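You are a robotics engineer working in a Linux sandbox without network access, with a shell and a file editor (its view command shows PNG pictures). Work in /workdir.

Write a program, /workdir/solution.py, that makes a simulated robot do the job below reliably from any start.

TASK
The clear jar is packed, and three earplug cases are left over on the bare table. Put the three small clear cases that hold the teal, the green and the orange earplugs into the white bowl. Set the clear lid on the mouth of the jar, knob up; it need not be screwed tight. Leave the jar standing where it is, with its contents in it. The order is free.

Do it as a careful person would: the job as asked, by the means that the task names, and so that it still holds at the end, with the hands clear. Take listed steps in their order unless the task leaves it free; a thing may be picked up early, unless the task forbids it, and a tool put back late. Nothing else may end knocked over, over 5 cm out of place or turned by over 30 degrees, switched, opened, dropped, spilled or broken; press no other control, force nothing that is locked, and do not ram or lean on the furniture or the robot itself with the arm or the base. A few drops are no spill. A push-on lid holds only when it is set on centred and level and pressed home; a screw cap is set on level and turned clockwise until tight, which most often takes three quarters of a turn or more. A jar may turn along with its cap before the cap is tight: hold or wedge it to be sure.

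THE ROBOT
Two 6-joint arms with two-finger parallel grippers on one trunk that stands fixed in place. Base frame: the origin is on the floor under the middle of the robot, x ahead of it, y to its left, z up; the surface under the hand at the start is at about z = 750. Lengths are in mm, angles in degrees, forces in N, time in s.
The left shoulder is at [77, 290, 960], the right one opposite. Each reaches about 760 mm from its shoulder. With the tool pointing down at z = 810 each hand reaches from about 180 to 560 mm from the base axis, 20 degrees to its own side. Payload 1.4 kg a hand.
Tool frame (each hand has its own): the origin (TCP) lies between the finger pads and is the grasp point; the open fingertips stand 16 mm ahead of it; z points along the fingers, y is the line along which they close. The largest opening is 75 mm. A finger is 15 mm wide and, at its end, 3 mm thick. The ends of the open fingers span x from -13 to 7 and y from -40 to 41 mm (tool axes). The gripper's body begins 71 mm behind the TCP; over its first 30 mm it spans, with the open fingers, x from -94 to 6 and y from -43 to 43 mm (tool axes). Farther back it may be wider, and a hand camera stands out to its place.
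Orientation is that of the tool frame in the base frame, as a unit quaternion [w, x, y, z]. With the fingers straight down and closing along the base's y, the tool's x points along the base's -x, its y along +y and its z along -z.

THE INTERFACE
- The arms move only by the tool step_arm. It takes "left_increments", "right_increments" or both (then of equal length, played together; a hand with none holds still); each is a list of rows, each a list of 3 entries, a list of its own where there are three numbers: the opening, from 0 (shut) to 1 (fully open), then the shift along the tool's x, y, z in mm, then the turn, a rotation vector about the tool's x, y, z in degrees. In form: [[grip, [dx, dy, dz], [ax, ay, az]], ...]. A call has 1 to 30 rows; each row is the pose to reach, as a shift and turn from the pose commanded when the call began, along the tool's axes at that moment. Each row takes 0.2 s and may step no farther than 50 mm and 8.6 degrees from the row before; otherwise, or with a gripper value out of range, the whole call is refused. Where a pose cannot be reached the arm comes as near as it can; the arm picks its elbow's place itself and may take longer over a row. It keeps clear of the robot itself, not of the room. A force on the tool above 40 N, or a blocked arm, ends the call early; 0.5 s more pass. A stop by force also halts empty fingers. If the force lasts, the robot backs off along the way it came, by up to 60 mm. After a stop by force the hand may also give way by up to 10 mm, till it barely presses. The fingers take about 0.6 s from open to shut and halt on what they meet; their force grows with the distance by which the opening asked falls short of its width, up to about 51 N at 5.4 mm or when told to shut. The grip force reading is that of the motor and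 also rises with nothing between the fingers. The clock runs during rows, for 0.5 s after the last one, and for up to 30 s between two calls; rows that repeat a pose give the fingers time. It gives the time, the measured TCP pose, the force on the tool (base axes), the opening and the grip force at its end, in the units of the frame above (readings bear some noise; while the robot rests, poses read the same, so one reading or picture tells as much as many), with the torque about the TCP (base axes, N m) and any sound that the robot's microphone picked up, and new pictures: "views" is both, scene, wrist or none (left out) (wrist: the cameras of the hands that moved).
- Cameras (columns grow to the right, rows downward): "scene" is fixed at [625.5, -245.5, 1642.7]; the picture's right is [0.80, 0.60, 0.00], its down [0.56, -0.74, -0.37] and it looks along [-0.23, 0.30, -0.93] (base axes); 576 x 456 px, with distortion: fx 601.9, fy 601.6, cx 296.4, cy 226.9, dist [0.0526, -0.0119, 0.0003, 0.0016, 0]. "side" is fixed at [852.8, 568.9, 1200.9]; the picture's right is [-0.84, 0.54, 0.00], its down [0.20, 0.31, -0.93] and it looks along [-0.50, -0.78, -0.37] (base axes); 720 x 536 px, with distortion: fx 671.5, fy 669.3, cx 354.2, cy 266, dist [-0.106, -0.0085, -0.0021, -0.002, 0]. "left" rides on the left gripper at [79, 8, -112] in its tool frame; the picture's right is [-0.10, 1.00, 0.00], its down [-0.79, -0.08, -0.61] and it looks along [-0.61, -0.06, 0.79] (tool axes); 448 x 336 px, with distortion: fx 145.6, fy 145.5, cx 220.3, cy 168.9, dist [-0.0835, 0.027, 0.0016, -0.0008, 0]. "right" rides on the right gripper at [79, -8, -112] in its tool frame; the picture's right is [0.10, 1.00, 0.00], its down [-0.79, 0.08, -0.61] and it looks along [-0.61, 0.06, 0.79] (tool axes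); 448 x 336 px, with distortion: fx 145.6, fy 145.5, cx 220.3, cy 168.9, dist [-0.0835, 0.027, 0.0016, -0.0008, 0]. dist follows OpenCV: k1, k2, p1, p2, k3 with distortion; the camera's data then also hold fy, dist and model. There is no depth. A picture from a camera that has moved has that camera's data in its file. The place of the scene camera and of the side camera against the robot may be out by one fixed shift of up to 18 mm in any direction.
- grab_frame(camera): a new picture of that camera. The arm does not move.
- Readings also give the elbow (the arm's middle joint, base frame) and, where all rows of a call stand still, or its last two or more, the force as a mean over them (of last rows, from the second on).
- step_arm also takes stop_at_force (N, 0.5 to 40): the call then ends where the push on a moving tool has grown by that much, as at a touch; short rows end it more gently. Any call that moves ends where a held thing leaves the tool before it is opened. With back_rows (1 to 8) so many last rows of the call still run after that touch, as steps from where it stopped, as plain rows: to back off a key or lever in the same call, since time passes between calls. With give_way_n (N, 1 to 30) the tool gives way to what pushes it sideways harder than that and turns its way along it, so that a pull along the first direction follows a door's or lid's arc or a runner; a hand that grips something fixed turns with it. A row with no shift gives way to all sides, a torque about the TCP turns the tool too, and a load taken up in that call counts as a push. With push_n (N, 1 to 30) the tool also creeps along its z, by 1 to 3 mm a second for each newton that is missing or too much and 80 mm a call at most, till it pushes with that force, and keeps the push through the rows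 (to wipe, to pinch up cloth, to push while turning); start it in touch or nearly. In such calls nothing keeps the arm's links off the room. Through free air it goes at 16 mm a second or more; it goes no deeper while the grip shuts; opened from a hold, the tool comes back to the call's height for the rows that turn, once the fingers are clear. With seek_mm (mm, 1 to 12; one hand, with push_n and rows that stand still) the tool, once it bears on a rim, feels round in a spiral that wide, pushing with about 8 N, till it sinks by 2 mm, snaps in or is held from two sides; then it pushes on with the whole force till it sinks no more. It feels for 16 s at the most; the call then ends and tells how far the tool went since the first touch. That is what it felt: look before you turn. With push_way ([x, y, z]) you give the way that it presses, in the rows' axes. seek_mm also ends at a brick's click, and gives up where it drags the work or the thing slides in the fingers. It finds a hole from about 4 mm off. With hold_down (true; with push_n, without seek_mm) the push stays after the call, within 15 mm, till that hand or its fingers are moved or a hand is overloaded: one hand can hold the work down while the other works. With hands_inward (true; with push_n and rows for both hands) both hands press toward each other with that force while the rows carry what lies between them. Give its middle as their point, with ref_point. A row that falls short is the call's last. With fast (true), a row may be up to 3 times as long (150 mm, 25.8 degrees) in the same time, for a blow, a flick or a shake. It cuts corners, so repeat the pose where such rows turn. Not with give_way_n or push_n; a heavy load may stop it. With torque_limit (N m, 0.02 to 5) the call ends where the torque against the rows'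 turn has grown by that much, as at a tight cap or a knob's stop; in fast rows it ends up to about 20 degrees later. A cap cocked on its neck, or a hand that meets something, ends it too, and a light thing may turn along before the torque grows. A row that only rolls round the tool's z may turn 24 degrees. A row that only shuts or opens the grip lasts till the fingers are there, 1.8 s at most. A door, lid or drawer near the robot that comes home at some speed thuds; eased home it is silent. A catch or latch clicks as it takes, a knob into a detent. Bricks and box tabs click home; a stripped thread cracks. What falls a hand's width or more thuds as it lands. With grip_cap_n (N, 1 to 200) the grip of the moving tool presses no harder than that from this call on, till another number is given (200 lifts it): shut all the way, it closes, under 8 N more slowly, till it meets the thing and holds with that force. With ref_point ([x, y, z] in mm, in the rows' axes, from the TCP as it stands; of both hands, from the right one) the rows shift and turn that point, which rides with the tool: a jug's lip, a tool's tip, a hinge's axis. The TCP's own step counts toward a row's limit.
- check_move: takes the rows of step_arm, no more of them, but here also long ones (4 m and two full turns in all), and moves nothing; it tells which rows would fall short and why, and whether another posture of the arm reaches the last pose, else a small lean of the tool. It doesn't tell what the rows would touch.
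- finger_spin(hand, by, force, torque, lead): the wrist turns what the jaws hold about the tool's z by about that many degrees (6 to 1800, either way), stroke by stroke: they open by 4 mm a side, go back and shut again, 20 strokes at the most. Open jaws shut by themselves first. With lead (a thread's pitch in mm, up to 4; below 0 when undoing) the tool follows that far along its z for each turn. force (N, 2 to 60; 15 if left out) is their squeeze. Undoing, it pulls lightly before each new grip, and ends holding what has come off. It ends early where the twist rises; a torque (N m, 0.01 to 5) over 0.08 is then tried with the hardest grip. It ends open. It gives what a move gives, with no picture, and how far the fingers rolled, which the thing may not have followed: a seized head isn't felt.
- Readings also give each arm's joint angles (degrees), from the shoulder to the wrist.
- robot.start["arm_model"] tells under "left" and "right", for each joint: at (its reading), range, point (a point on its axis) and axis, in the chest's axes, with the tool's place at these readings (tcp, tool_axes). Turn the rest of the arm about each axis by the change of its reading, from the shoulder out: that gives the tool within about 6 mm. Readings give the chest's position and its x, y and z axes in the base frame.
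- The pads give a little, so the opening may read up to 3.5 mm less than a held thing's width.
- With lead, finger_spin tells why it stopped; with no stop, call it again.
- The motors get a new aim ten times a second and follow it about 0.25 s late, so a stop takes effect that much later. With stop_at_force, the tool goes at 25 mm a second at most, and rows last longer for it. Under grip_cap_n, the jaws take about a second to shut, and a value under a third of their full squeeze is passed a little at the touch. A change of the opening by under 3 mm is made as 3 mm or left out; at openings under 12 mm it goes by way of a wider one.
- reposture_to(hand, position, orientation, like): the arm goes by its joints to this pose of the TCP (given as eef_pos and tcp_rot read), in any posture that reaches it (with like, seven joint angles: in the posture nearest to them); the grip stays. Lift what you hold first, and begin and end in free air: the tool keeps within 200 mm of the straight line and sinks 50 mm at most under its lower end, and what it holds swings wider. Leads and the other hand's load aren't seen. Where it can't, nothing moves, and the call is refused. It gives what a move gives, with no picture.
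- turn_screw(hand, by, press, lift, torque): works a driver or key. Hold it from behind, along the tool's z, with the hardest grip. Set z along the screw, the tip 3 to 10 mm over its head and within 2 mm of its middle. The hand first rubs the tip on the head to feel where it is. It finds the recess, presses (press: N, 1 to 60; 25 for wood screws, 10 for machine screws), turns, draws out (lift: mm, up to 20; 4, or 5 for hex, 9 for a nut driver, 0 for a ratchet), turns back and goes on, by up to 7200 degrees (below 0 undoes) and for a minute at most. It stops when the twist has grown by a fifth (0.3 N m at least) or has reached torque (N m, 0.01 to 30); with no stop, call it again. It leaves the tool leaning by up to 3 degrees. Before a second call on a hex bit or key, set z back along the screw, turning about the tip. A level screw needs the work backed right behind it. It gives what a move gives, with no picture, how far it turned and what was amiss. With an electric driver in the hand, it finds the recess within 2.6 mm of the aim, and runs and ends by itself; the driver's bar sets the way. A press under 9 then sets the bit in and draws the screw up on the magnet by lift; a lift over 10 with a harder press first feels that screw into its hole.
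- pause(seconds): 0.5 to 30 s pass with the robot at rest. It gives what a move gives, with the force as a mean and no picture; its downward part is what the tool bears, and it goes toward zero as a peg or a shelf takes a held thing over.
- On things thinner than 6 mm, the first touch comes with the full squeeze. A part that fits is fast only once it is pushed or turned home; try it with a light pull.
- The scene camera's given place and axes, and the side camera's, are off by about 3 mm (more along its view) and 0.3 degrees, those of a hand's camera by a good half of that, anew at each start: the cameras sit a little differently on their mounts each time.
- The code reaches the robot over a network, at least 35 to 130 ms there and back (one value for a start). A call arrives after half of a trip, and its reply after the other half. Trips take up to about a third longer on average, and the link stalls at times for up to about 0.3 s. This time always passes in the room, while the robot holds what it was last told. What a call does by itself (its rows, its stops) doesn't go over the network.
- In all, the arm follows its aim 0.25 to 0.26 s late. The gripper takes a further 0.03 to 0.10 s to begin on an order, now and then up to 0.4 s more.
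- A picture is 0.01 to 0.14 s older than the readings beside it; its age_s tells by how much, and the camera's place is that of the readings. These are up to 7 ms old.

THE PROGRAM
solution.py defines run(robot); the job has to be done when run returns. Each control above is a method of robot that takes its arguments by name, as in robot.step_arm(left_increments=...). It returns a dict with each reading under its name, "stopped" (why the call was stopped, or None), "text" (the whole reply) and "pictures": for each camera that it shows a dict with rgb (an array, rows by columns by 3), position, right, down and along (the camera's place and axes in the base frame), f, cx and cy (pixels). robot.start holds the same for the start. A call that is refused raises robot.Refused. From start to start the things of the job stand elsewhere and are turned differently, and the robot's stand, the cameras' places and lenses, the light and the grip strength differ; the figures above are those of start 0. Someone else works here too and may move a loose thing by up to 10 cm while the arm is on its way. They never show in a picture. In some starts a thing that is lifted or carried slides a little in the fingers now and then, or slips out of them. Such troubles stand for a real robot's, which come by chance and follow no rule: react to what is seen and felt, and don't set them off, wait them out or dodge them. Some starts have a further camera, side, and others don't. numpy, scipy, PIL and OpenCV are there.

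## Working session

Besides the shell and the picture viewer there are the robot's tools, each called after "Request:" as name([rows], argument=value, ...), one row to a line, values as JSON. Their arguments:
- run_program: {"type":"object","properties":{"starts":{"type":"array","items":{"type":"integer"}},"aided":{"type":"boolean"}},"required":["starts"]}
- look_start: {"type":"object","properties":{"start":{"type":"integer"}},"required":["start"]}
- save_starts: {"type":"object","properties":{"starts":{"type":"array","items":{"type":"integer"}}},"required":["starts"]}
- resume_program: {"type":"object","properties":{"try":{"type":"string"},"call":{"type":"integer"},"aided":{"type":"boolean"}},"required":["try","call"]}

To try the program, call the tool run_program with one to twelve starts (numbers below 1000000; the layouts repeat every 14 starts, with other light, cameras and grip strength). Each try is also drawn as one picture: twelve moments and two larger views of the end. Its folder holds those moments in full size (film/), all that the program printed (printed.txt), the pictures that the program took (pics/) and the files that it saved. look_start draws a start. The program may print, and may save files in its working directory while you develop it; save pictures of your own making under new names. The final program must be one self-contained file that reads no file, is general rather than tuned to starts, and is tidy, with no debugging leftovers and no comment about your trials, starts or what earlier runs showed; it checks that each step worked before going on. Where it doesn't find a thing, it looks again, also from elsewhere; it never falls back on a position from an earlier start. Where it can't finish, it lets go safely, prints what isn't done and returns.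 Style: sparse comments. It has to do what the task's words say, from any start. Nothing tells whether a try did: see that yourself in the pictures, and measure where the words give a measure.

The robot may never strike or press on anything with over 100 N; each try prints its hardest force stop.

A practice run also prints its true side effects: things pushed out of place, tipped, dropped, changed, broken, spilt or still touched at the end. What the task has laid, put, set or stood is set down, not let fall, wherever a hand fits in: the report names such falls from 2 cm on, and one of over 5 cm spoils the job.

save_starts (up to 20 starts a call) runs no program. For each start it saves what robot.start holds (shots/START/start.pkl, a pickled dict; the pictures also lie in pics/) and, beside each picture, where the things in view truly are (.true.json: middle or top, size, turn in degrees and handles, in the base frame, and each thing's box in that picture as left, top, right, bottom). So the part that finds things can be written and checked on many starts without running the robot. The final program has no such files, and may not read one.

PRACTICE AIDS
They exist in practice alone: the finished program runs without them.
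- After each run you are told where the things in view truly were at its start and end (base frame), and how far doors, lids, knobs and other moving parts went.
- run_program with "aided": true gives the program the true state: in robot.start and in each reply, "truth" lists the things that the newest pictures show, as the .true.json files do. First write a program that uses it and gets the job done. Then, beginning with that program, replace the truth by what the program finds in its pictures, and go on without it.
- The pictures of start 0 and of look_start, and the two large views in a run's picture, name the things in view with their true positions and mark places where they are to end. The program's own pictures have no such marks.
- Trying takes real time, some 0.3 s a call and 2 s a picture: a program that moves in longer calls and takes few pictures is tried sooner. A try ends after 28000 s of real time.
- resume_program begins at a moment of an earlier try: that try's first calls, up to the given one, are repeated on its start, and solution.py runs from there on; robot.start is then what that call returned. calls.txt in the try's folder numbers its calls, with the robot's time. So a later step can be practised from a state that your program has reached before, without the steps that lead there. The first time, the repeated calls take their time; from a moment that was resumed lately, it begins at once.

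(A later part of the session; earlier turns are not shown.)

```bash
cd /workdir; cat src/b_vision.py
```

```text
# Shapes

def surface(profile, wall, limb=0.0, power=2.0, step=1.1):
    """Rows of point, normal and two tint weights, for a profile of (radius, height) swept round z."""
    rows = []
    for (r0, z0), (r1, z1) in zip(profile, profile[1:]):
        length = np.hypot(r1 - r0, z1 - z0)
        rings = int(np.ceil(length / step))
        for t in (np.arange(rings) + 0.5) / rings:
            r = r0 + t * (r1 - r0)
            count = int(7 * r / step) + 4
            angle = (np.arange(count) + 0.618 * len(rows)) * 2 * np.pi / count
            ring = np.c_[np.cos(angle), np.sin(angle)]
            ring /= (np.abs(ring) ** power).sum(1, keepdims=True) ** (1 / power)
            out = np.sign(ring) * np.abs(ring) ** (power - 1)
            normal = np.c_[out * (z1 - z0), np.full(count, r0 - r1)] / length
            size = np.linalg.norm(normal, axis=1, keepdims=True)
            area = size * (ring ** 2).sum(1, keepdims=True) * 2 * np.pi * r / count * length / rings
            height = np.full(count, z0 + t * (z1 - z0))
            rows.append(np.c_[r * ring, height, normal / size, area * wall, area * limb])
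    return np.vstack(rows).astype(np.float32)


def hoop(r, z, size, wall):
    return surface([(r + size * np.cos(a), z + size * np.sin(a)) for a in np.arange(7) * np.pi / 3], wall, step=1.4)


def jar_shape():
    body = [(39.6, 1.5), (44.4, 12), (47.6, 42), (49, 66), (46.7, 77), (33.1, 83.4)]
    return [np.vstack([
        surface(body, 0.0096, 0.0096, step=1.6),
        surface([(32.9, 1), (39.6, 1.5)], 0.032),
        surface([(35, 83.4), (35, 100)], 0.005, 0.0096),
        hoop(36.9, 84.7, 2, 0.022),
        surface([(35.8, 89), (35.8, 98.1)], 0.027)])]


def lid_shape():
    knob = [(9.3 * np.sin(a), 33.9 - 9.3 * np.cos(a)) for a in np.linspace(0, np.pi, 9)]
    return [np.vstack([
        hoop(38.3, 1.5, 2.85, 0.015),
        surface([(40.1, 2), (38, 14.6)], 0.026, 0.01),
        surface([(38, 14.6), (35.7, 15.2), (4, 18.5)], 0.021, 0.143),
        hoop(35.7, 6.7, 1, 0.009),
        surface([(4.5, 18.5), (4.5, 28)], 0.031),
        surface(knob, 0.004, 0.033)])]


def case_shape(warmth, on_edge):
    """The shell and the two plugs; the hinge runs along x."""
    shell = surface([(0, 0), (15.3, 0), (18.5, 3), (18.5, 13.9), (14.7, 17.9), (0, 17.9)], 0.06, 0.016, 4.44, 0.8)
    plug = surface([(0, -10.6), (4.3, -10.6), (5.3, -6.6), (5.3, 6.6), (4.3, 10.6), (0, 10.6)], 0.08 * warmth, step=0.8)
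    plug = plug[:, [0, 2, 1, 3, 5, 4, 6, 7]]
    layers = [shell, np.vstack([plug + np.float32([x, 0, 8.3, 0, 0, 0, 0, 0]) for x in (-6.7, 6.7)])]
    if on_edge:
        layers = [cloud[:, [0, 2, 1, 3, 5, 4, 6, 7]] + np.float32([0, -9, 18, 0, 0, 0, 0, 0]) for cloud in layers]
    return layers


def bowl_shape():
    return [surface([(0, 45), (60.6, 45)], 0.17, step=1.3)]


class Thing:
    """Something to be seen (layers) and avoided (skyline, its top as radius and height)."""

    def __init__(self, name, layers, skyline):
        self.name, self.layers = name, layers
        self.skyline = np.vstack([np.linspace(a, b, 12) for a, b in zip(skyline, skyline[1:])])
        self.radius, self.height = self.skyline.max(0)
        self.hull = cylinder(self.radius, 0, 16)
        self.pose, self.slack, self.yaws = None, SURE, [0]

    @property
    def place(self):
        return self.pose[:3, 3]

    def top(self, radius):
        return np.interp(radius, *self.skyline.T)

    def clearance(self, points):
        r, z = np.hypot(*(points[:, :2] - self.place[:2]).T), points[:, 2] - self.place[2]
        distance = np.hypot(r[:, None] - self.skyline[:, 0], z[:, None] - self.skyline[:, 1]).min(1)
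        return float(np.where((z < self.top(r)) & (r < self.radius), -distance, distance).min())


def make_jar():
    return Thing("jar", jar_shape(), [(0, 100), (37, 100), (49, 78), (50, 0)])


def make_lid():
    return Thing("lid", lid_shape(), [(0, 44), (9, 42), (10, 19), (39, 15), (40, 0)])


def make_bowl():
    return Thing("bowl", bowl_shape(), [(0, 7), (25, 7), (38, 13), (47, 23), (57, 46), (60, 46), (61, 0)])


class Case(Thing):
    def __init__(self, warmth, on_edge=False):
        depth, height = (9, 35) if on_edge else (16, 18)
        super().__init__("orange case" if warmth > 0 else "teal or green case", case_shape(warmth, on_edge),
                         [(0, height), (21, height), (22, 0)])
        self.warmth, self.on_edge = warmth, on_edge
        self.hull = np.array(list(itertools.product((-16, 0, 16), (-depth, 0, depth), (0, height))), float)
        self.yaws = range(0, 180 if on_edge else 90, 30)

    def tumble(self):
        self.__init__(self.warmth, not self.on_edge)


# Pictures

def blur(image, sigma):
    return cv2.GaussianBlur(image, (0, 0), sigma)


def edge_field(image, sigma):
    """Gradients, scaled by their local strength so that faint glass counts as much as bright things."""
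    smooth = blur(image, sigma)
    across, down = cv2.Sobel(smooth, cv2.CV_32F, 1, 0) * (sigma / 8), cv2.Sobel(smooth, cv2.CV_32F, 0, 1) * (sigma / 8)
    strength = np.sqrt(blur(across ** 2 + down ** 2, 1.5 * sigma + 1) + 0.004 ** 2)
    return np.dstack([across / strength, down / strength])


class View:
    """A picture and its camera. Glass shows in the share of blue, earplugs in red against green."""

    def __init__(self, picture):
        self.rgb = picture["rgb"]  #D
        axes = np.array([picture["right"], picture["down"], picture["along"]]).T
        self.pose = pose(picture["position"], Rotation.from_matrix(axes).as_matrix())
        self.focal = np.array([picture["f"], picture.get("fy", picture["f"])])
        self.centre = np.array([picture["cx"], picture["cy"]])
        self.dist = np.array(picture.get("dist", [0.0] * 5), float)
        colour = picture["rgb"].astype(np.float32) + 3
        total = colour.sum(2)
        self.tints = [colour[..., 2] / total, (colour[..., 0] - colour[..., 1]) / total]
        self.clipped = picture["rgb"].max(2) > 250
        self.clear = np.ones(total.shape, np.float32)
        self.fields = {}
        self.overlapping = []

    def local(self, points):
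        return (np.asarray(points) - self.pose[:3, 3]) @ self.pose[:3, :3]

    def pixels(self, local):
        depth = np.maximum(local[..., 2], 1.0)
        x, y = local[..., 0] / depth, local[..., 1] / depth
        r = x * x + y * y
        k1, k2, p1, p2, k3 = self.dist.tolist()
        s = np.minimum(r, 4.0)
        gain = 1 + s * (k1 + s * (k2 + s * k3)) + 2 * (p1 * y + p2 * x)
        (fx, fy), (cx, cy) = self.focal.tolist(), self.centre.tolist()
        return (x * gain + p2 * r) * fx + cx, (y * gain + p1 * r) * fy + cy

    def project(self, points):
        return np.stack(self.pixels(self.local(points)), -1)

    def ray(self, pixel):
        flat = (np.asarray(pixel, float) - self.centre) / self.focal
        flat = np.append(cv2.undistortPoints(flat.reshape(1, 1, 2), np.eye(3), self.dist), 1.0)
        return self.pose[:3, :3] @ flat / norm(flat)

    def on_level(self, pixel, z):
        ray = self.ray(pixel)
        return self.pose[:3, 3] + ray * (z - self.pose[2, 3]) / ray[2]

    def outline(self, points, grow=0):
        mask = np.zeros(self.clear.shape, np.uint8)
        points = points[self.local(points)[:, 2] > 5]
        if len(points) > 2:
            cv2.fillConvexPoly(mask, cv2.convexHull(self.project(points).clip(-2000, 2000).round().astype(np.int32)), 1)
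        return cv2.dilate(mask, cv2.getStructuringElement(cv2.MORPH_ELLIPSE, (2 * grow + 1,) * 2))

    def hide(self, points, grow=3):
        self.clear *= 1 - self.outline(points, grow)

    def dazzled(self, place):
        patch = self.clipped[self.outline(place + cylinder(70, 0)) > 0]
        return patch.sum() > 0.2 * patch.size

    def box(self, thing, frame, pad):
        """The pixels round a thing, or None if it is out of view."""
        points = carry(frame, thing.layers[0][::23, :3])
        spots = self.project(points)
        size, middle = np.array(self.clear.shape[::-1]), spots.mean(0)
        if self.local(points)[:, 2].min() < 40 or (middle < 5).any() or (middle > size - 5).any():
            return None
        return (*np.maximum(spots.min(0) - pad, 0).astype(int), *np.minimum(spots.max(0) + pad, size).astype(int))

    def draw(self, cloud, frame, box):
        """The tint that a posed cloud adds to the pixels of the box."""
        left, top, right, bottom = map(int, box)
        w, h = right - left + 2, bottom - top + 2
        axes = (frame[:3, :3].T @ self.pose[:3, :3]).astype(np.float32)
        local = cloud[:, :3] @ axes + self.local(frame[:3, 3]).astype(np.float32)
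        u, v = self.pixels(local)
        u, v = u - (left - 1), v - (top - 1)
        far = np.sqrt(np.einsum("ij,ij->i", local, local))
        facing = np.abs(np.einsum("ij,ij->i", cloud[:, 3:6] @ axes, local)) / far
        weight = facing * (cloud[:, 6] + cloud[:, 7] * (1 - facing) ** 2)
        weight *= far * float(self.focal.prod()) / np.maximum(local[:, 2], 20) ** 3
        keep = (u >= 0) & (v >= 0) & (u < w - 1) & (v < h - 1)
        u, v, weight = u[keep], v[keep], weight[keep]
        i, j = np.floor(u), np.floor(v)
        u, v, at = u - i, v - j, (j * w + i).astype(int)
        shares = (0, (1 - u) * (1 - v)), (1, u * (1 - v)), (w, (1 - u) * v), (w + 1, u * v)
        image = sum(np.bincount(at + shift, weight * share, w * h) for shift, share in shares)
        return blur(image.reshape(h, w)[1:-1, 1:-1].astype(np.float32), 0.7)

    def expected(self, thing, frame, box, sigma, behind=0):
        return np.dstack([edge_field(self.draw(cloud, frame, box) + behind, sigma) for cloud in thing.layers])

    def seen(self, thing, box, sigma, margin=0):
        if sigma not in self.fields:
            self.fields[sigma] = np.dstack([edge_field(tint, sigma) for tint in self.tints])
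        field = self.fields[sigma][..., :2 * len(thing.layers)] * self.clear[..., None]
        field = np.pad(field, ((margin, margin), (margin, margin), (0, 0)))
        return field[box[1]:box[3] + 2 * margin, box[0]:box[2] + 2 * margin]

    def scores(self, thing, frame, margin, sigma):
        """How well the thing matches at each shift of up to margin pixels."""
        box = self.box(thing, frame, 3 + 2 * sigma)
        if box is None:
            return np.zeros((2 * margin + 1,) * 2, np.float32)
        model = self.expected(thing, frame, box, sigma)
        return cv2.matchTemplate(self.seen(thing, box, sigma, margin), model, cv2.TM_CCORR) / (np.sum(model ** 2) + 1)

    def shows_plugs(self, point, warmth):
        """Whether the point is clearly warmer than the table, or cooler than any grey."""
        tint = blur(self.tints[1], 1.5)
        table = tint[(self.outline(carry(pose([480, 0, TABLE]), cylinder(200, 0))) > 0) & (self.clear > 0)]
        excess = cv2.getRectSubPix(tint, (1, 1), self.project(point).tolist())[0, 0] - np.median(table if table.size else tint)
        return excess > 0.03 if warmth > 0 else excess < -0.12

    def gain(self, thing, frame, other):
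        """How much better the picture is explained with the thing in front of the other than without it."""
        box = self.box(thing, frame, 6)
        if box is None:
            return 0.0
        behind, clear = self.draw(other.layers[0], other.pose, box), self.clear[box[1]:box[3], box[0]:box[2], None]
        seen = self.seen(thing, box, 1.3).ravel()
        both, alone = ((field * clear).ravel() for field in (self.expected(thing, frame, box, 1.3, behind), edge_field(behind, 1.3)))
        return float(seen @ (both / (norm(both) + 1) - alone / (norm(alone) + 1))) / (norm(seen) + 1)

    def evidence(self, thing, frame, sigma):
        """The match score, and normal equations for a shift and turn of the thing."""
        nothing = 0.0, np.zeros((6, 6)), np.zeros(6)
        box = self.box(thing, frame, 4 + 3 * sigma)
        if box is None:
            return nothing
        clear = self.clear[box[1]:box[3], box[0]:box[2], None]
        rest = 0
        if thing in self.overlapping:
            rest = sum(self.draw(other.layers[0], other.pose, box) for other in self.overlapping if other is not thing)
        model = self.expected(thing, frame, box, sigma, rest)
        if np.sum(model ** 2 * clear) < 0.3 * np.sum(model ** 2):
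            return nothing
        model, seen = (model * clear).ravel(), self.seen(thing, box, sigma).ravel()
        score = float(seen @ model / (model @ model + 1))
        if score < 0.2:
            return (score,) + nothing[1:]
        step = 0.3 * norm(self.local(frame[:3, 3])) / self.focal[0]
        slopes = np.zeros((6, model.size), np.float32)
        for k, size in enumerate([step] * 3 + [step * 57 / thing.radius] * (3 if len(thing.yaws) > 1 else 2)):
            plus, minus = (self.expected(thing, nudged(frame, np.eye(6)[k] * s), box, sigma, rest) for s in (size, -size))
            slopes[k] = ((plus - minus) * clear).ravel() / (2 * size)
        weight = score / (3 * sigma ** 2)
        return score, weight * score * slopes @ slopes.T, weight * slopes @ (seen - score * model)

    def search(self, thing, cells, reach, allowed=lambda place: True):
        """The best match of an upright thing within reach of the cells, as score and pose."""
        best = 0.0, None
        for cell, yaw in itertools.product(cells, thing.yaws):
            middle = cell + thing.height / 2 * UP
            margin = int(min(70, reach * self.focal[0] / norm(self.local(middle)))) + 1
            scores = self.scores(thing, pose(cell, rot(yaw * UP)), margin, 1.3)
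            peaks = np.argwhere((scores == cv2.dilate(scores, np.ones((5, 5)))) & (scores > max(best[0], 0.2)))
            for row, column in peaks:
                place = self.on_level(self.project(middle) + (column - margin, row - margin), middle[2])
                place[2] = cell[2]
                if scores[row, column] > best[0] and apart(place, cell) < reach and allowed(place):
                    best = float(scores[row, column]), pose(place, rot(yaw * UP))
        return best


def fit(view, thing, guess, spread, sigmas=(2, 2, 1.3, 1.3, 1.3), frame=None):
    """Refines a thing's pose; spread is how far it may be from the guess. Returns score and pose."""
    frame, hold = guess if frame is None else frame, np.diag(1 / np.square(spread))
    for sigma in sigmas:
        score, curve, slope = view.evidence(thing, frame, sigma)
        frame = nudged(frame, np.linalg.solve(hold + curve, hold @ gap(guess, frame) + slope))
    return score, frame


def best_fit(view, thing, guesses, *how):
    return max((fit(view, thing, guess, *how) for guess in guesses), key=lambda found: found[0])


def aim_camera(view, things, margin):
    """Turns the view's camera to where the things match best, all together."""
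    votes = sum(cv2.dilate(np.maximum(view.scores(thing, thing.pose, margin, 2.5), 0), np.ones((7, 7))) ** 2
                for thing in things)
    row, column = np.unravel_index(blur(votes, 2).argmax(), votes.shape)
    if votes.max() > 0.1:
        pixel = view.centre - (0, 50)
        swing = np.cross(view.ray(pixel + (column - margin, row - margin)), view.ray(pixel))
        view.pose = nudged(view.pose, np.r_[0, 0, 0, np.degrees(swing)])


def register(view, things, target, mount, guess, spread, sigmas):
    """Fits the tool that bears the camera to the things, which may each give a little.

    Returns the tool's pose and the things' poses and scores.
    """
    tool = view.pose @ np.linalg.inv(mount)
    give = [[20 if thing is target else thing.slack] * 2 + [0.3] + [45 / thing.radius] * 2 + [10] for thing in things]
    hold = np.diag(1 / np.square(np.r_[spread, 0.01, np.ravel(give)]))
    state, scores = np.zeros(len(hold)), {}
    # The unknowns are the tool's pose, the map's scale and each thing's own pose.
    own = {thing: np.eye(6, len(hold), 7 + 6 * k) for k, thing in enumerate(things)}
    for thing in things:
        own[thing][:2, 6] = (thing.place - guess[:3, 3])[:2]
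    for sigma in sigmas:
        state[:6] = gap(tool, guess)
        matrix, vector = hold.copy(), -hold @ state
        for thing in things:
            frame, link = nudged(thing.pose, own[thing] @ state), own[thing].copy()
            link[:, :6] = -np.eye(6)
            link[:3, 3:6] = np.radians(np.cross(frame[:3, 3] - tool[:3, 3], np.eye(3)).T)
            scores[thing], curve, slope = view.evidence(thing, frame, sigma)
            if scores[thing] > (0.2 if sigma > 2 else 0.45):
                matrix, vector = matrix + link.T @ curve @ link, vector + link.T @ slope
        step = np.linalg.solve(matrix, vector)
        state, tool = state + step, nudged(tool, step[:6])
        view.pose = tool @ mount
    return tool, {thing: nudged(thing.pose, own[thing] @ state * [1, 1, 0, 0, 0, 1]) for thing in things}, scores
```

```bash
cd /workdir; cat src/c_arm.py
```

```text
# Arms

def facing(azimuth, pitch=0.0, lean=0.0):
    """Tool axes with the fingers down, then swung forward by pitch and sideways by lean."""
    return rot(azimuth * UP) @ rot([lean, 0, 0]) @ rot([0, -pitch, 0]) @ np.diag([-1.0, 1.0, -1.0])


def finger_points(opening, side):
    points = []
    for back in np.linspace(0, 1, 12):
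        across = np.linspace(-5 - 89 * back, 7, 2 + int(6 * back))
        points += itertools.product(across, side * (opening / 2 + np.array([0, 3 + 19 * back])), [16 - 87 * back])
    return np.array(points)


def hand_points(opening):
    body = itertools.product(np.linspace(-96, 8, 5), np.linspace(-52, 52, 5), (-71, -100))
    wrist = itertools.product(np.linspace(-120, 15, 5), np.linspace(-58, 58, 5), (-115, -150, -190))
    camera = itertools.product((30, 60, 95), (-22, 22), (-98, -128))
    return np.vstack([finger_points(opening, 1), finger_points(opening, -1), *body, *wrist, *camera])


class Arm:
    JOINTS = [0, 1, 3, 4, 5, 6]
    FRICTION = np.array([0.15, 0.65, 0.4, 0.3, 0.12, 0.1])

    def __init__(self, robot, side):
        self.robot, self.side, self.state = robot, side, robot.start
        self.outward = 1 if side == "left" else -1
        model = robot.start["arm_model"][side]
        chest = pose(robot.start["chest position"], np.array(robot.start["chest axes"]).T)
        self.zero = np.array(model["at"])[self.JOINTS]
        self.limits = np.array(model["range"])[self.JOINTS].T
        self.pivots = carry(chest, model["point"])[self.JOINTS]
        self.axles = np.array(model["axis"])[self.JOINTS] @ chest[:3, :3].T
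        self.axles /= np.linalg.norm(self.axles, axis=1, keepdims=True)
        self.home = chest @ pose(model["tcp"], np.array(model["tool_axes"]).T)
        self.aim = self.read
        self.error = np.zeros(6)
        self.lag = {1: self.FRICTION.copy(), -1: self.FRICTION.copy()}
        self.grip, self.seen, self.adrift = 75.0, False, False

    @property
    def read(self):
        return pose(self.state[self.side + "_eef_pos"],
                    Rotation.from_quat(np.roll(self.state[self.side + "_tcp_rot"], -1)).as_matrix())

    @property
    def tool(self):
        """Where the tool truly is: the reading, corrected by what the hand camera saw last."""
        return nudged(self.read, self.error)

    @property
    def opening(self):
        return self.state[self.side + "_opening"]

    def bearing(self, place):
        return heading(place - self.pivots[0])

    def forward(self, angles):
        chain, axles, pivots = np.eye(4), [], []
        for axle, pivot, spin in zip(self.axles, self.pivots, rot(self.axles * (angles - self.zero)[:, None])):
            axles.append(chain[:3, :3] @ axle)
            pivots.append(carry(chain, pivot))
            chain = chain @ pose(pivot - spin @ pivot, spin)
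        return chain @ self.home, np.array(axles), np.array(pivots)

    def solve(self, goal):
        """Joint angles for a pose as read, and by how much they miss it."""
        angles, weight = self.zero.copy(), np.array([1, 1, 1, 3.5, 3.5, 3.5])
        for _ in range(40):
            frame, axles, pivots = self.forward(angles)
            miss = gap(goal, frame) * weight
            if norm(miss) < 0.05:
                break
            slopes = np.c_[np.radians(np.cross(axles, frame[:3, 3] - pivots)), axles] * weight
            step = np.linalg.solve(slopes @ slopes.T + 0.01 * np.eye(6), slopes @ miss)
            angles = np.clip(angles + step * min(1, 20 / np.abs(step).max()), *self.limits)
        return angles, norm(miss)

    def reaches(self, goal, elbow=40, margin=5):
        angles, miss = self.solve(nudged(goal, -self.error))
        return miss < 1 and angles[2] > elbow and min(*(angles - self.limits[0]), *(self.limits[1] - angles)) > margin

    def rows(self, frames):
        steps = [np.linalg.inv(self.aim) @ frame for frame in frames]
        return {self.side + "_increments": [[self.grip / 75, step[:3, 3].tolist(), turn(step[:3, :3]).tolist()]
                                            for step in steps]}

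    def route(self, *goals):
        """Poses along the joints' straight way from the tool through the goals."""
        stops = [self.solve(frame)[0] for frame in (self.read, *(nudged(goal, -self.error) for goal in goals))]
        return [nudged(self.forward(angles)[0], self.error)
                for a, b in zip(stops, stops[1:]) for angles in np.linspace(a, b, 9)[1:]]

    def allowed(self, frames):
        rows = self.rows([nudged(frame, -self.error) for frame in frames])
        try:
            text = self.robot.check_move(**rows)["text"]
        except self.robot.Refused:
            return False
        if "every row is in reach" not in text: log("check_move:", text[:300])  #D
        return "every row is in reach" in text

    def play(self, frames, **options):
        for first in range(0, len(frames), 30):
            part = frames[first:first + 30]
            try:
                self.state = self.robot.step_arm(**self.rows(part), views="none", **options)
            except self.robot.Refused as refusal:
                raise Trouble(f"a move of the {self.side} arm was refused: {refusal}")
            self.aim = part[-1]
            if self.state["stopped"] or "out of reach" in self.state["text"]:
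                self.aim, self.adrift = self.read, True
                log(self.state["text"])  #D
                raise Trouble(f"the {self.side} arm stopped: {self.state['stopped'] or 'out of reach'}")

    def glide(self, start, end, stride, bow=0):
        """Takes up the joints' slack by aiming at start, then eases on to end."""
        frames = [self.forward(angles)[0] for angles in np.linspace(start, end, 5)]
        length = np.abs(np.diff([frame[:3, 3] for frame in frames], axis=0)).sum()
        count = int(max(length / stride, norm(gap(frames[-1], frames[0])[3:]) / 4, np.abs(end - start).max() / 5)) + 5
        left = 1 - np.arange(count + 1) / count
        stops = [end + s * (start - end) + 4 * s * (1 - s) * bow for s in left ** 3 * (4 - 3 * left)]
        stops = [(self.solve(self.aim)[0] + start) / 2, *stops, end, end]
        self.play([self.forward(angles)[0] for angles in stops])

    def move(self, goal, stride=24, within=None, tries=4):
        """Goes to a true pose, aiming each joint past it by the lag that its friction causes."""
        wanted, miss = self.solve(nudged(goal, -self.error))
        if miss > 3:
            raise Trouble(f"the {self.side} arm cannot reach there")
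        for _ in range(tries if within else 1):
            before = self.solve(self.read)[0]
            change = wanted - before
            lag = self.solve(self.aim)[0] - before
            lead = np.where(change > 0, self.lag[1], -self.lag[-1])
            stuck = (np.abs(change) < 1.5) & (lag * change > 0) & (np.abs(lag) > np.abs(lead))
            lead = np.where(stuck | (np.abs(change) < 0.06), lag.clip(-1.6, 1.6), lead)
            step, bow = gap(goal, self.tool), 0
            if norm(step[:3]) < 70:
                bow = self.solve(nudged(self.read, step / 2))[0] - (before + wanted) / 2
            self.glide(*np.clip([before + lead, wanted + lead], *self.limits), stride, bow)
            after = self.solve(self.read)[0]
            for sign, known in self.lag.items():
                slid = sign * (after - before) > 0.15
                now = np.clip(sign * (wanted + lead - after), 0, 2.2 * self.FRICTION)
                known[slid] = (known + now)[slid] / 2
            log("  move", self.side, "goal", goal[:3, 3], "off", gap(self.tool, goal), "change", change.round(2).tolist(), "lag", (wanted + lead - after).round(2).tolist(), "F", self.state[self.side + "_mean force"] if self.side + "_mean force" in self.state else None)  #D
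            if not within or (np.abs(gap(self.tool, goal)[:3]) < within).all():
                break

    def relax(self):
        """Takes the aim back to where the arm is, so that it presses on nothing."""
        angles = self.solve(self.read)[0]
        self.glide(angles, angles, 5)

    def recover_aim(self):
        """After a stop the commanded pose is unknown; an absolute move in free air sets it anew."""
        try:
            reply = self.robot.reposture_to(hand=self.side, position=self.state[self.side + "_eef_pos"],
                                            orientation=self.state[self.side + "_tcp_rot"],
                                            like=self.state[self.side + "_joint angles"])
        except self.robot.Refused:
            log("reposture refused")  #D
            return
        self.aim, self.adrift = self.read, False
        self.state = reply
        log("reposture", gap(self.read, self.aim))  #D

    def set_grip(self, width, force=200):
        self.grip = width
        self.play([self.aim] * 4, grip_cap_n=force)
        log("  grip", width, self.opening, self.state[self.side + "_grip_force"])  #D

    def view(self):
        """A picture from the hand's camera with the hand masked, and the camera's pose on the tool."""
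        view = View(self.robot.grab_frame(camera=self.side)["pictures"][self.side])
        mount = np.linalg.inv(self.read) @ view.pose
        view.pose = self.tool @ mount
        body = list(itertools.product((-96, 8), (-52, 52), (-68, -110)))
        for part in finger_points(self.opening, 1), finger_points(self.opening, -1), body:
            view.hide(carry(self.tool, part))
        return view, mount
```

```bash
cd /workdir; sed -n 1,340p src/d_job.py
```

```text
# The job

FLAT = [9, 9, 0.01, 0.01, 0.01, 20]
STEADY = [4, 4, 4, 1.2, 1.2, 1.2]
KNOB, TILT, SQUEEZE = 35 * UP, 9, 28
MOUTH, SEAT, SEATED = 100.0, 91.0, 96.5
FAR = (5, 5, 3, 3, 3, 2, 2, 1.3, 1.3, 1.3)
NEAR = (3, 2, 2, 1.3, 1.3, 1.3)
LOOKOUTS = (300, -110, 200, 8), (470, -170, 200, 30), (300, 110, 200, 8), (470, 170, 200, 30)


class Job:
    def __init__(self, robot):
        self.robot = robot
        self.left, self.right = Arm(robot, "left"), Arm(robot, "right")
        self.bowl, self.jar, self.lid = make_bowl(), make_jar(), make_lid()
        self.cases, self.stowed = [Case(1), Case(-1), Case(-1)], []
        self.filled, self.vacant, self.hints = np.zeros((0, 2)), [], []
        self.held, self.hold = None, None
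        self.lid_done, self.sought, self.tries = False, Counter(), Counter()

    def things(self):
        return [self.bowl, self.jar, self.lid, *self.cases]

    def standing(self, but=None):
        return [thing for thing in self.things() if thing.pose is not None and thing not in (self.held, but)]

    def missing(self):
        return [thing for thing in self.things() if thing.pose is None]

    def on_jar(self):
        return self.held is not self.lid and self.lid.pose is not None and self.lid.place[2] > TABLE + 50

    def rim(self):
        """The height of the highest point of the lid's rim; below the mouth's, it is over the neck all round."""
        return carry(self.lid.pose, cylinder(38, 0))[:, 2].max() - TABLE

    # Looking

    def fixed_view(self, camera):
        return View(self.robot.grab_frame(camera=camera)["pictures"][camera])

    def find(self, view, thing, cells, reach):
        """The best score and pose of a thing on a free part of the table."""
        others = [other for other in self.standing(thing) if other.place[2] < TABLE + 50]

        def free(place):
            if any(apart(place, other.place) < 0.75 * (other.radius + thing.radius) - 8 for other in others):
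                return False
            if not isinstance(thing, Case):
                return True
            middle = place + thing.height / 2 * UP
            sight = view.on_level(view.project(middle), TABLE + 30)
            if any(apart(sight, other.place) < other.radius - 15 for other in others if other in (self.bowl, self.jar)):
                return False
            return view.shows_plugs(middle, thing.warmth)

        guess = view.search(thing, cells, reach, free)[1]
        if guess is None:
            return 0.0, None
        turns = (0, 90) if isinstance(thing, Case) else (0,)
        return best_fit(view, thing, [guess @ pose([0, 0, 0], rot(a * UP)) for a in turns], FLAT)

    def locate(self, view, thing, least):
        """Looks for a thing all over the table; a case may also have tumbled onto its edge."""
        steps = np.linspace(-300, 300, 6 if view.pose[2, 3] > TABLE + 350 else 13)
        cells = [np.array([500 + x, y, TABLE]) for x in steps for y in steps]
        score, frame = self.find(view, thing, cells, 88)
        if isinstance(thing, Case) and score < 0.78:
            thing.tumble()
            other = self.find(view, thing, cells, 88)
            if other[0] > score + (0.05 if thing.on_edge else -0.05):
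                score, frame = other
            else:
                thing.tumble()
        log("locate", thing.name, round(score, 2), getattr(thing, "on_edge", ""), frame is not None and frame[:3, 3], versus(thing, frame))  #D
        thing.pose = frame if score > least else None
        if 0.28 < score <= least:
            self.hints.append((score, thing, frame[:3, 3]))
        return thing.pose is not None

    def survey(self, troubled):
        """Maps the table from the scene camera. Where that is dazzled, the map stands until there is trouble."""
        view = self.fixed_view("scene")
        jar, self.hints = self.jar.pose, []
        for thing in self.standing(self.lid if self.on_jar() else None):
            if troubled or not view.dazzled(thing.place):
                score, frame = fit(view, thing, thing.pose, FLAT)
                thing.pose, thing.slack = frame if score > (0.55 if thing is self.jar else 0.64) else None, SURE
                log("survey", thing.name, round(score, 2), frame[:3, 3], versus(thing, frame))  #D
        for thing in self.missing():
            self.locate(view, thing, 0.56)
        if self.on_jar() and jar is not None and self.jar.pose is not None:
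            self.lid.pose = pose(self.jar.place - jar[:3, 3]) @ self.lid.pose
        if not self.cases:
            for case in list(self.stowed):
                if self.locate(view, case, 0.7):
                    self.stowed.remove(case)
                    self.cases.append(case)
        snap(view, {thing: thing.pose for thing in self.standing()}, "survey")  #D
        if self.bowl.pose is not None and view.box(self.bowl, self.bowl.pose, 0) and not view.dazzled(self.bowl.place):
            inside = view.outline(carry(self.bowl.pose, cylinder(52, 45))) > 0
            tint = blur(view.tints[1], 1)
            marks = np.argwhere(inside & (np.abs(tint - np.median(tint[inside])) > 0.07))[::2, ::-1]
            spots = [view.on_level(mark, TABLE + 22) - self.bowl.place for mark in marks]
            self.filled = np.reshape(spots, (-1, 3))[:, :2]
            log("filled", len(self.filled))  #D

    def look_out(self, x, y, height, pitch):
        arm, place = self.left if y > 0 else self.right, np.array([x, y, TABLE])
        pitch = self.pitch_for(arm, place, [height], pitch, 36, "lookout")
        self.travel(arm, pose(place + height * UP, facing(arm.bearing(place), pitch)))
        with suppress(Trouble):
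            self.look(arm)
        view = arm.view()[0]
        found = [thing for thing in self.missing() if self.locate(view, thing, 0.62)]
        snap(view, {thing: thing.pose for thing in self.standing()}, "lookout")  #D
        for thing in found:
            thing.slack = ROUGH
        if found:
            self.look(arm)

    def search_by_hand(self):
        """Looks with the hands' cameras for what the scene camera does not show, at last closely at faint likenesses."""
        def attempt(step, *where):
            with suppress(Trouble):
                step(*where)
            self.clear_away()

        for lookout in LOOKOUTS:
            if self.missing():
                attempt(self.look_out, *lookout)
        if self.lid.pose is None and self.jar.pose is not None:
            attempt(self.inspect_jar)
        if self.missing() and "side" in self.robot.start["pictures"]:
            view = self.fixed_view("side")
            for thing in self.missing():
                self.locate(view, thing, np.inf)
        for _, thing, place in sorted(self.hints, key=lambda hint: -hint[0])[:5]:
            if thing.pose is None:
                log("hint", thing.name, place)  #D
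                attempt(self.look_out, *place[:2].clip((250, -230), (680, 300)), 185, 20)
        self.sought = Counter({thing: self.sought[thing] + 1 for thing in self.missing()})

    def inspect_jar(self):
        """Looks whether the lid has come to lie on the jar, and how."""
        arm = self.choose((self.left, self.right), self.jar_pitch)
        arm.grip = 45
        self.hover(arm, self.jar, lambda: pose(self.jar.place + 175 * UP,
                                               facing(arm.bearing(self.jar.place), self.jar_pitch(arm) - 6)))
        view = arm.view()[0]
        self.hide_contents(view)
        view.overlapping = [self.lid, self.jar]
        guesses = [pose(self.jar.place + z * UP) for z in (SEAT, MOUTH)]
        guesses += [pose(self.jar.place + MOUTH * UP + 8 * way(a), rot(14 * way(a + 90))) for a in range(0, 360, 60)]
        score, frame = best_fit(view, self.lid, guesses, [6, 6, 3, 10, 10, 1], NEAR)
        log("inspect", round(score, 2), round(view.gain(self.lid, frame, self.jar), 2), frame[:3, 3] - self.jar.place, frame[:2, 2] * 57.3, lid_truth())  #D
        snap(view, {self.lid: frame, self.jar: self.jar.pose}, "inspect")  #D
        if score > 0.5 and view.gain(self.lid, frame, self.jar) > 0.04:
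            self.lid.pose = frame

    def check_grip(self, arm):
        if self.held is not None and arm.opening < 10:
            raise Trouble(f"the {self.held.name} slipped")

    def hand_view(self, arm):
        self.check_grip(arm)
        view, mount = arm.view()
        if self.held is not None:
            score, frame = fit(view, self.held, arm.tool @ self.hold, [5, 5, 5, 8, 8, 1], (4, 3, 3, 2, 2, 1.3, 1.3))
            log("hold", round(score, 2), gap(frame, arm.tool @ self.hold), arm.opening)  #D
            snap(view, {self.held: frame}, "hold")  #D
            if score > (0.5 if self.held is self.lid else 0.7):
                self.hold = np.linalg.inv(arm.tool) @ frame
            view.hide(carry(arm.tool @ self.hold, self.held.hull))
        return view, mount

    def hide_contents(self, view):
        if self.jar.pose is not None:
            view.hide(carry(self.jar.pose, cylinder(23, 1, 39)), 2)

    def follow(self, view, thing):
        """Looks round a thing's old place in case someone has moved it."""
        cells = [thing.place + (x, y, 0) for x in range(-100, 101, 50) for y in range(-100, 101, 50)]
        score, frame = self.find(view, thing, cells, 38)
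        log("follow", thing.name, round(score, 2), frame is not None and frame[:3, 3] - thing.place)  #D
        if score > 0.68:
            thing.pose = frame
        return score > 0.68

    def match(self, arm, view, mount, things, target, near):
        """Fits the view to the map; after a long move the arm may sag otherwise than before."""
        spread = STEADY if near else [9, 9, 9, 2.5, 2.5, 2.5] if arm.seen else [15, 15, 15, 5, 5, 5]
        clear, fits = view.clear, []
        for sag in [0] if near else [0, 18, -18]:
            view.pose, view.clear = raised(arm.tool, -sag) @ mount, clear.copy()
            if not near:
                aim_camera(view, things, 35 if arm.seen else 45)
            self.hide_contents(view)
            tool, frames, scores = register(view, things, target, mount, arm.tool, spread, NEAR if near else FAR)
            log("look", target and target.name, sag or "", "err", gap(tool, arm.read), "moved", target and gap(frames[target], target.pose)[[0, 1, 5]], {t.name[:3] + str(i): round(s, 2) for i, (t, s) in enumerate(scores.items())})  #D
            fits.append((tool, frames, scores))
            if scores.get(target, max(scores.values())) > 0.75:
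                break
        view.clear = clear
        return max(fits, key=lambda found: sum(found[2].values()) + 2 * found[2].get(target, 0))

    def look(self, arm, target=None, near=False):
        """Corrects the tool's pose and the target's from the hand camera."""
        view, mount = self.hand_view(arm)
        things = self.standing(self.lid if self.on_jar() else None)
        if not things:
            raise Trouble("there is nothing to go by")
        for again in not near, False:
            tool, frames, scores = self.match(arm, view, mount, things, target, near)
            error, best = gap(tool, arm.read), max(scores.values())
            view.pose = tool @ mount  #D
            snap(view, frames, "look")  #D
            sound = norm(error[:3]) < 55 and norm(error[3:]) < 15
            lost = [thing for thing, score in scores.items() if (score < 0.5 if thing is target else score and score < 0.25)]
            view.pose = (tool if sound and best > 0.7 else arm.tool) @ mount
            if not again or not sum(self.follow(view, thing) for thing in (lost if sound else things)):
                break
        # Glare can wash the target out; a faint match does where the tool's pose is known from elsewhere.
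        if not sound or scores.get(target, best) < (0.25 if near or best > 0.7 else 0.5):
            raise Trouble(f"the {target.name if target else 'table'} does not look as expected")
        arm.error, arm.seen = error, True
        for thing in things:
            if thing is target or thing.slack > SURE and scores[thing] > 0.65:
                thing.pose, thing.slack = frames[thing], max(SURE, thing.slack / 1.6)

    def fit_mouth(self, view, mount, guess, lid, spread):
        """Fits the jar and the lid by turns. Returns their scores and poses, and the tool's pose."""
        view.pose, jar = guess @ mount, self.jar.pose
        tool, in_hand = guess, np.linalg.inv(guess) @ lid
        now = in_hand
        for sigmas in (4, 3), (2, 2), (1.3, 1.3), (1.3, 1.3):
            self.lid.pose = tool @ now
            tool, frames, scores = register(view, self.standing(self.lid), self.jar, mount, guess, STEADY, sigmas)
            self.jar.pose = frames[self.jar]
            score, lid = fit(view, self.lid, tool @ in_hand, spread, sigmas, tool @ now)
            now = np.linalg.inv(tool) @ lid
        self.jar.pose = jar
        return (scores[self.jar], score), frames[self.jar], lid, tool

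    def look_at_mouth(self, arm):
        """Measures the lid against the jar where the two overlap in the picture."""
        self.check_grip(arm)
        view, mount = arm.view()
        self.hide_contents(view)
        view.overlapping = [self.lid, self.jar]
        if self.held is self.lid:
            guesses, spread = [arm.tool @ self.hold], [1.5, 1.5, 1.5, 2, 2, 1]
        else:
            guesses, spread = [self.lid.pose, raised(self.jar.pose, SEAT)], [4, 4, 4, 7, 7, 1]
        fits = [self.fit_mouth(view, mount, arm.tool, guess, spread) for guess in guesses]
        scores, self.jar.pose, self.lid.pose, tool = max(fits, key=lambda found: sum(found[0]))
        view.pose = tool @ mount
        log("lid", round(scores[1], 2), round(scores[0], 2), "err", gap(tool, arm.read), "knob", carry(np.linalg.inv(tool) @ self.lid.pose, KNOB), "rim", round(self.rim(), 1), "rel", self.lid.place - self.jar.place, self.lid.pose[:2, 2] * 57.3, "true", lid_truth())  #D
        snap(view, {self.lid: self.lid.pose, self.jar: self.jar.pose}, "lid")  #D
        if self.held is None: log("gain", view.gain(self.lid, self.lid.pose, self.jar), [(np.round(f[0], 2).tolist(), f[2][:3, 3] - f[1][:3, 3]) for f in fits])  #D
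        if min(scores) < 0.45 or self.held is None and view.gain(self.lid, self.lid.pose, self.jar) < 0.03:
            self.lid.pose = None
            raise Trouble("the lid and the jar do not look as expected")
        arm.error = gap(tool, arm.read)
        if self.held is self.lid:
            # On the neck the rings of lid and jar merge, and the lid's tilt is better known from before.
            axes = (self.lid.pose if self.lid.place[2] > TABLE + MOUTH + 6 else tool @ self.hold)[:3, :3]
            self.hold = np.linalg.inv(tool) @ pose(self.lid.place, axes)

    # Moving

    def room(self, frames, opening, but=None):
        """The least distance from the hand and its load to what stands about."""
        points = hand_points(opening)
        if self.held is not None:
            points = np.vstack([points, carry(self.hold, self.held.hull)])
        return min((thing.clearance(carry(frame, points)) for frame in frames for thing in self.standing(but)), default=99)

    def travel(self, arm, goal, stride=24):
        here = arm.tool
        least = min(25, self.room([here, goal], arm.grip) - 3)
        for lift in None, 0, 30, 60, 100, 140:
            corners = []
            if lift is not None:
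                corners = [raised(frame, max(here[2, 3], goal[2, 3]) + lift - frame[2, 3]) for frame in (here, goal)]
                corners = [corner for corner, end in zip(corners, (here, goal))
                           if corner[2, 3] > end[2, 3] + 3 and arm.reaches(corner, 20, 1)]
            route = arm.route(*corners, goal)
            if self.room(route, arm.grip) > least and arm.allowed(route[1::2]):
                for frame in *corners, goal:
                    arm.move(frame, stride)
                return
        raise Trouble(f"the {arm.side} arm has no free way")

    def hover(self, arm, target, plan, stride=24):
        """Goes to plan() over the target and looks, anew if the target turns out to be elsewhere."""
        for _ in range(3):
            before = target.place
            self.travel(arm, plan(), stride)
            self.look(arm, target)
            if apart(before, target.place) < 15:
                return
        raise Trouble(f"the {target.name} keeps moving")

    def take(self, arm, thing, widths):
        arm.set_grip(0, SQUEEZE)
        tell("gripped")  #D
        if not widths[0] < arm.opening < widths[1]:
            arm.set_grip(56)
            raise Trouble(f"the fingers missed the {thing.name}")
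        if thing.place[2] < TABLE + 50:
            self.vacant.append(thing.place)
        self.held, self.hold = thing, np.linalg.inv(arm.tool) @ thing.pose
        self.hold[1, 3] -= carry(self.hold, KNOB if thing is self.lid else thing.height / 2 * UP)[1]

    def lift(self, arm):
        arm.move(raised(arm.tool, 40), 10)
        tell("lifted")  #D
        self.hand_view(arm)

    def release(self, arm, width, rise):
        arm.relax()
        self.check_grip(arm)
        self.held.pose = arm.tool @ self.hold
        tell("before release")  #D
        arm.set_grip(width)
        self.held = None
        tell("released")  #D
        arm.move(raised(arm.tool, rise), 10)

    def set_aside(self, arm):
        """Sets what the hand holds down on a free part of the table."""
        thing, here, axes = self.held, arm.tool[:3, 3], arm.tool[:3, :3]
        points = np.vstack([carry(self.hold, thing.hull), hand_points(40)])
        for place in sorted(self.vacant, key=lambda place: apart(place, here)):
            for swung in rot((arm.bearing(place) - arm.bearing(here)) * UP) @ axes, axes:
                spot = pose([*(place - swung @ self.hold[:3, 3])[:2], TABLE - (points @ swung[2]).min()], swung)
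                if arm.reaches(spot, 25, 2) and self.room([spot], 56) > 12:
                    self.travel(arm, raised(spot, 40), 18)
```

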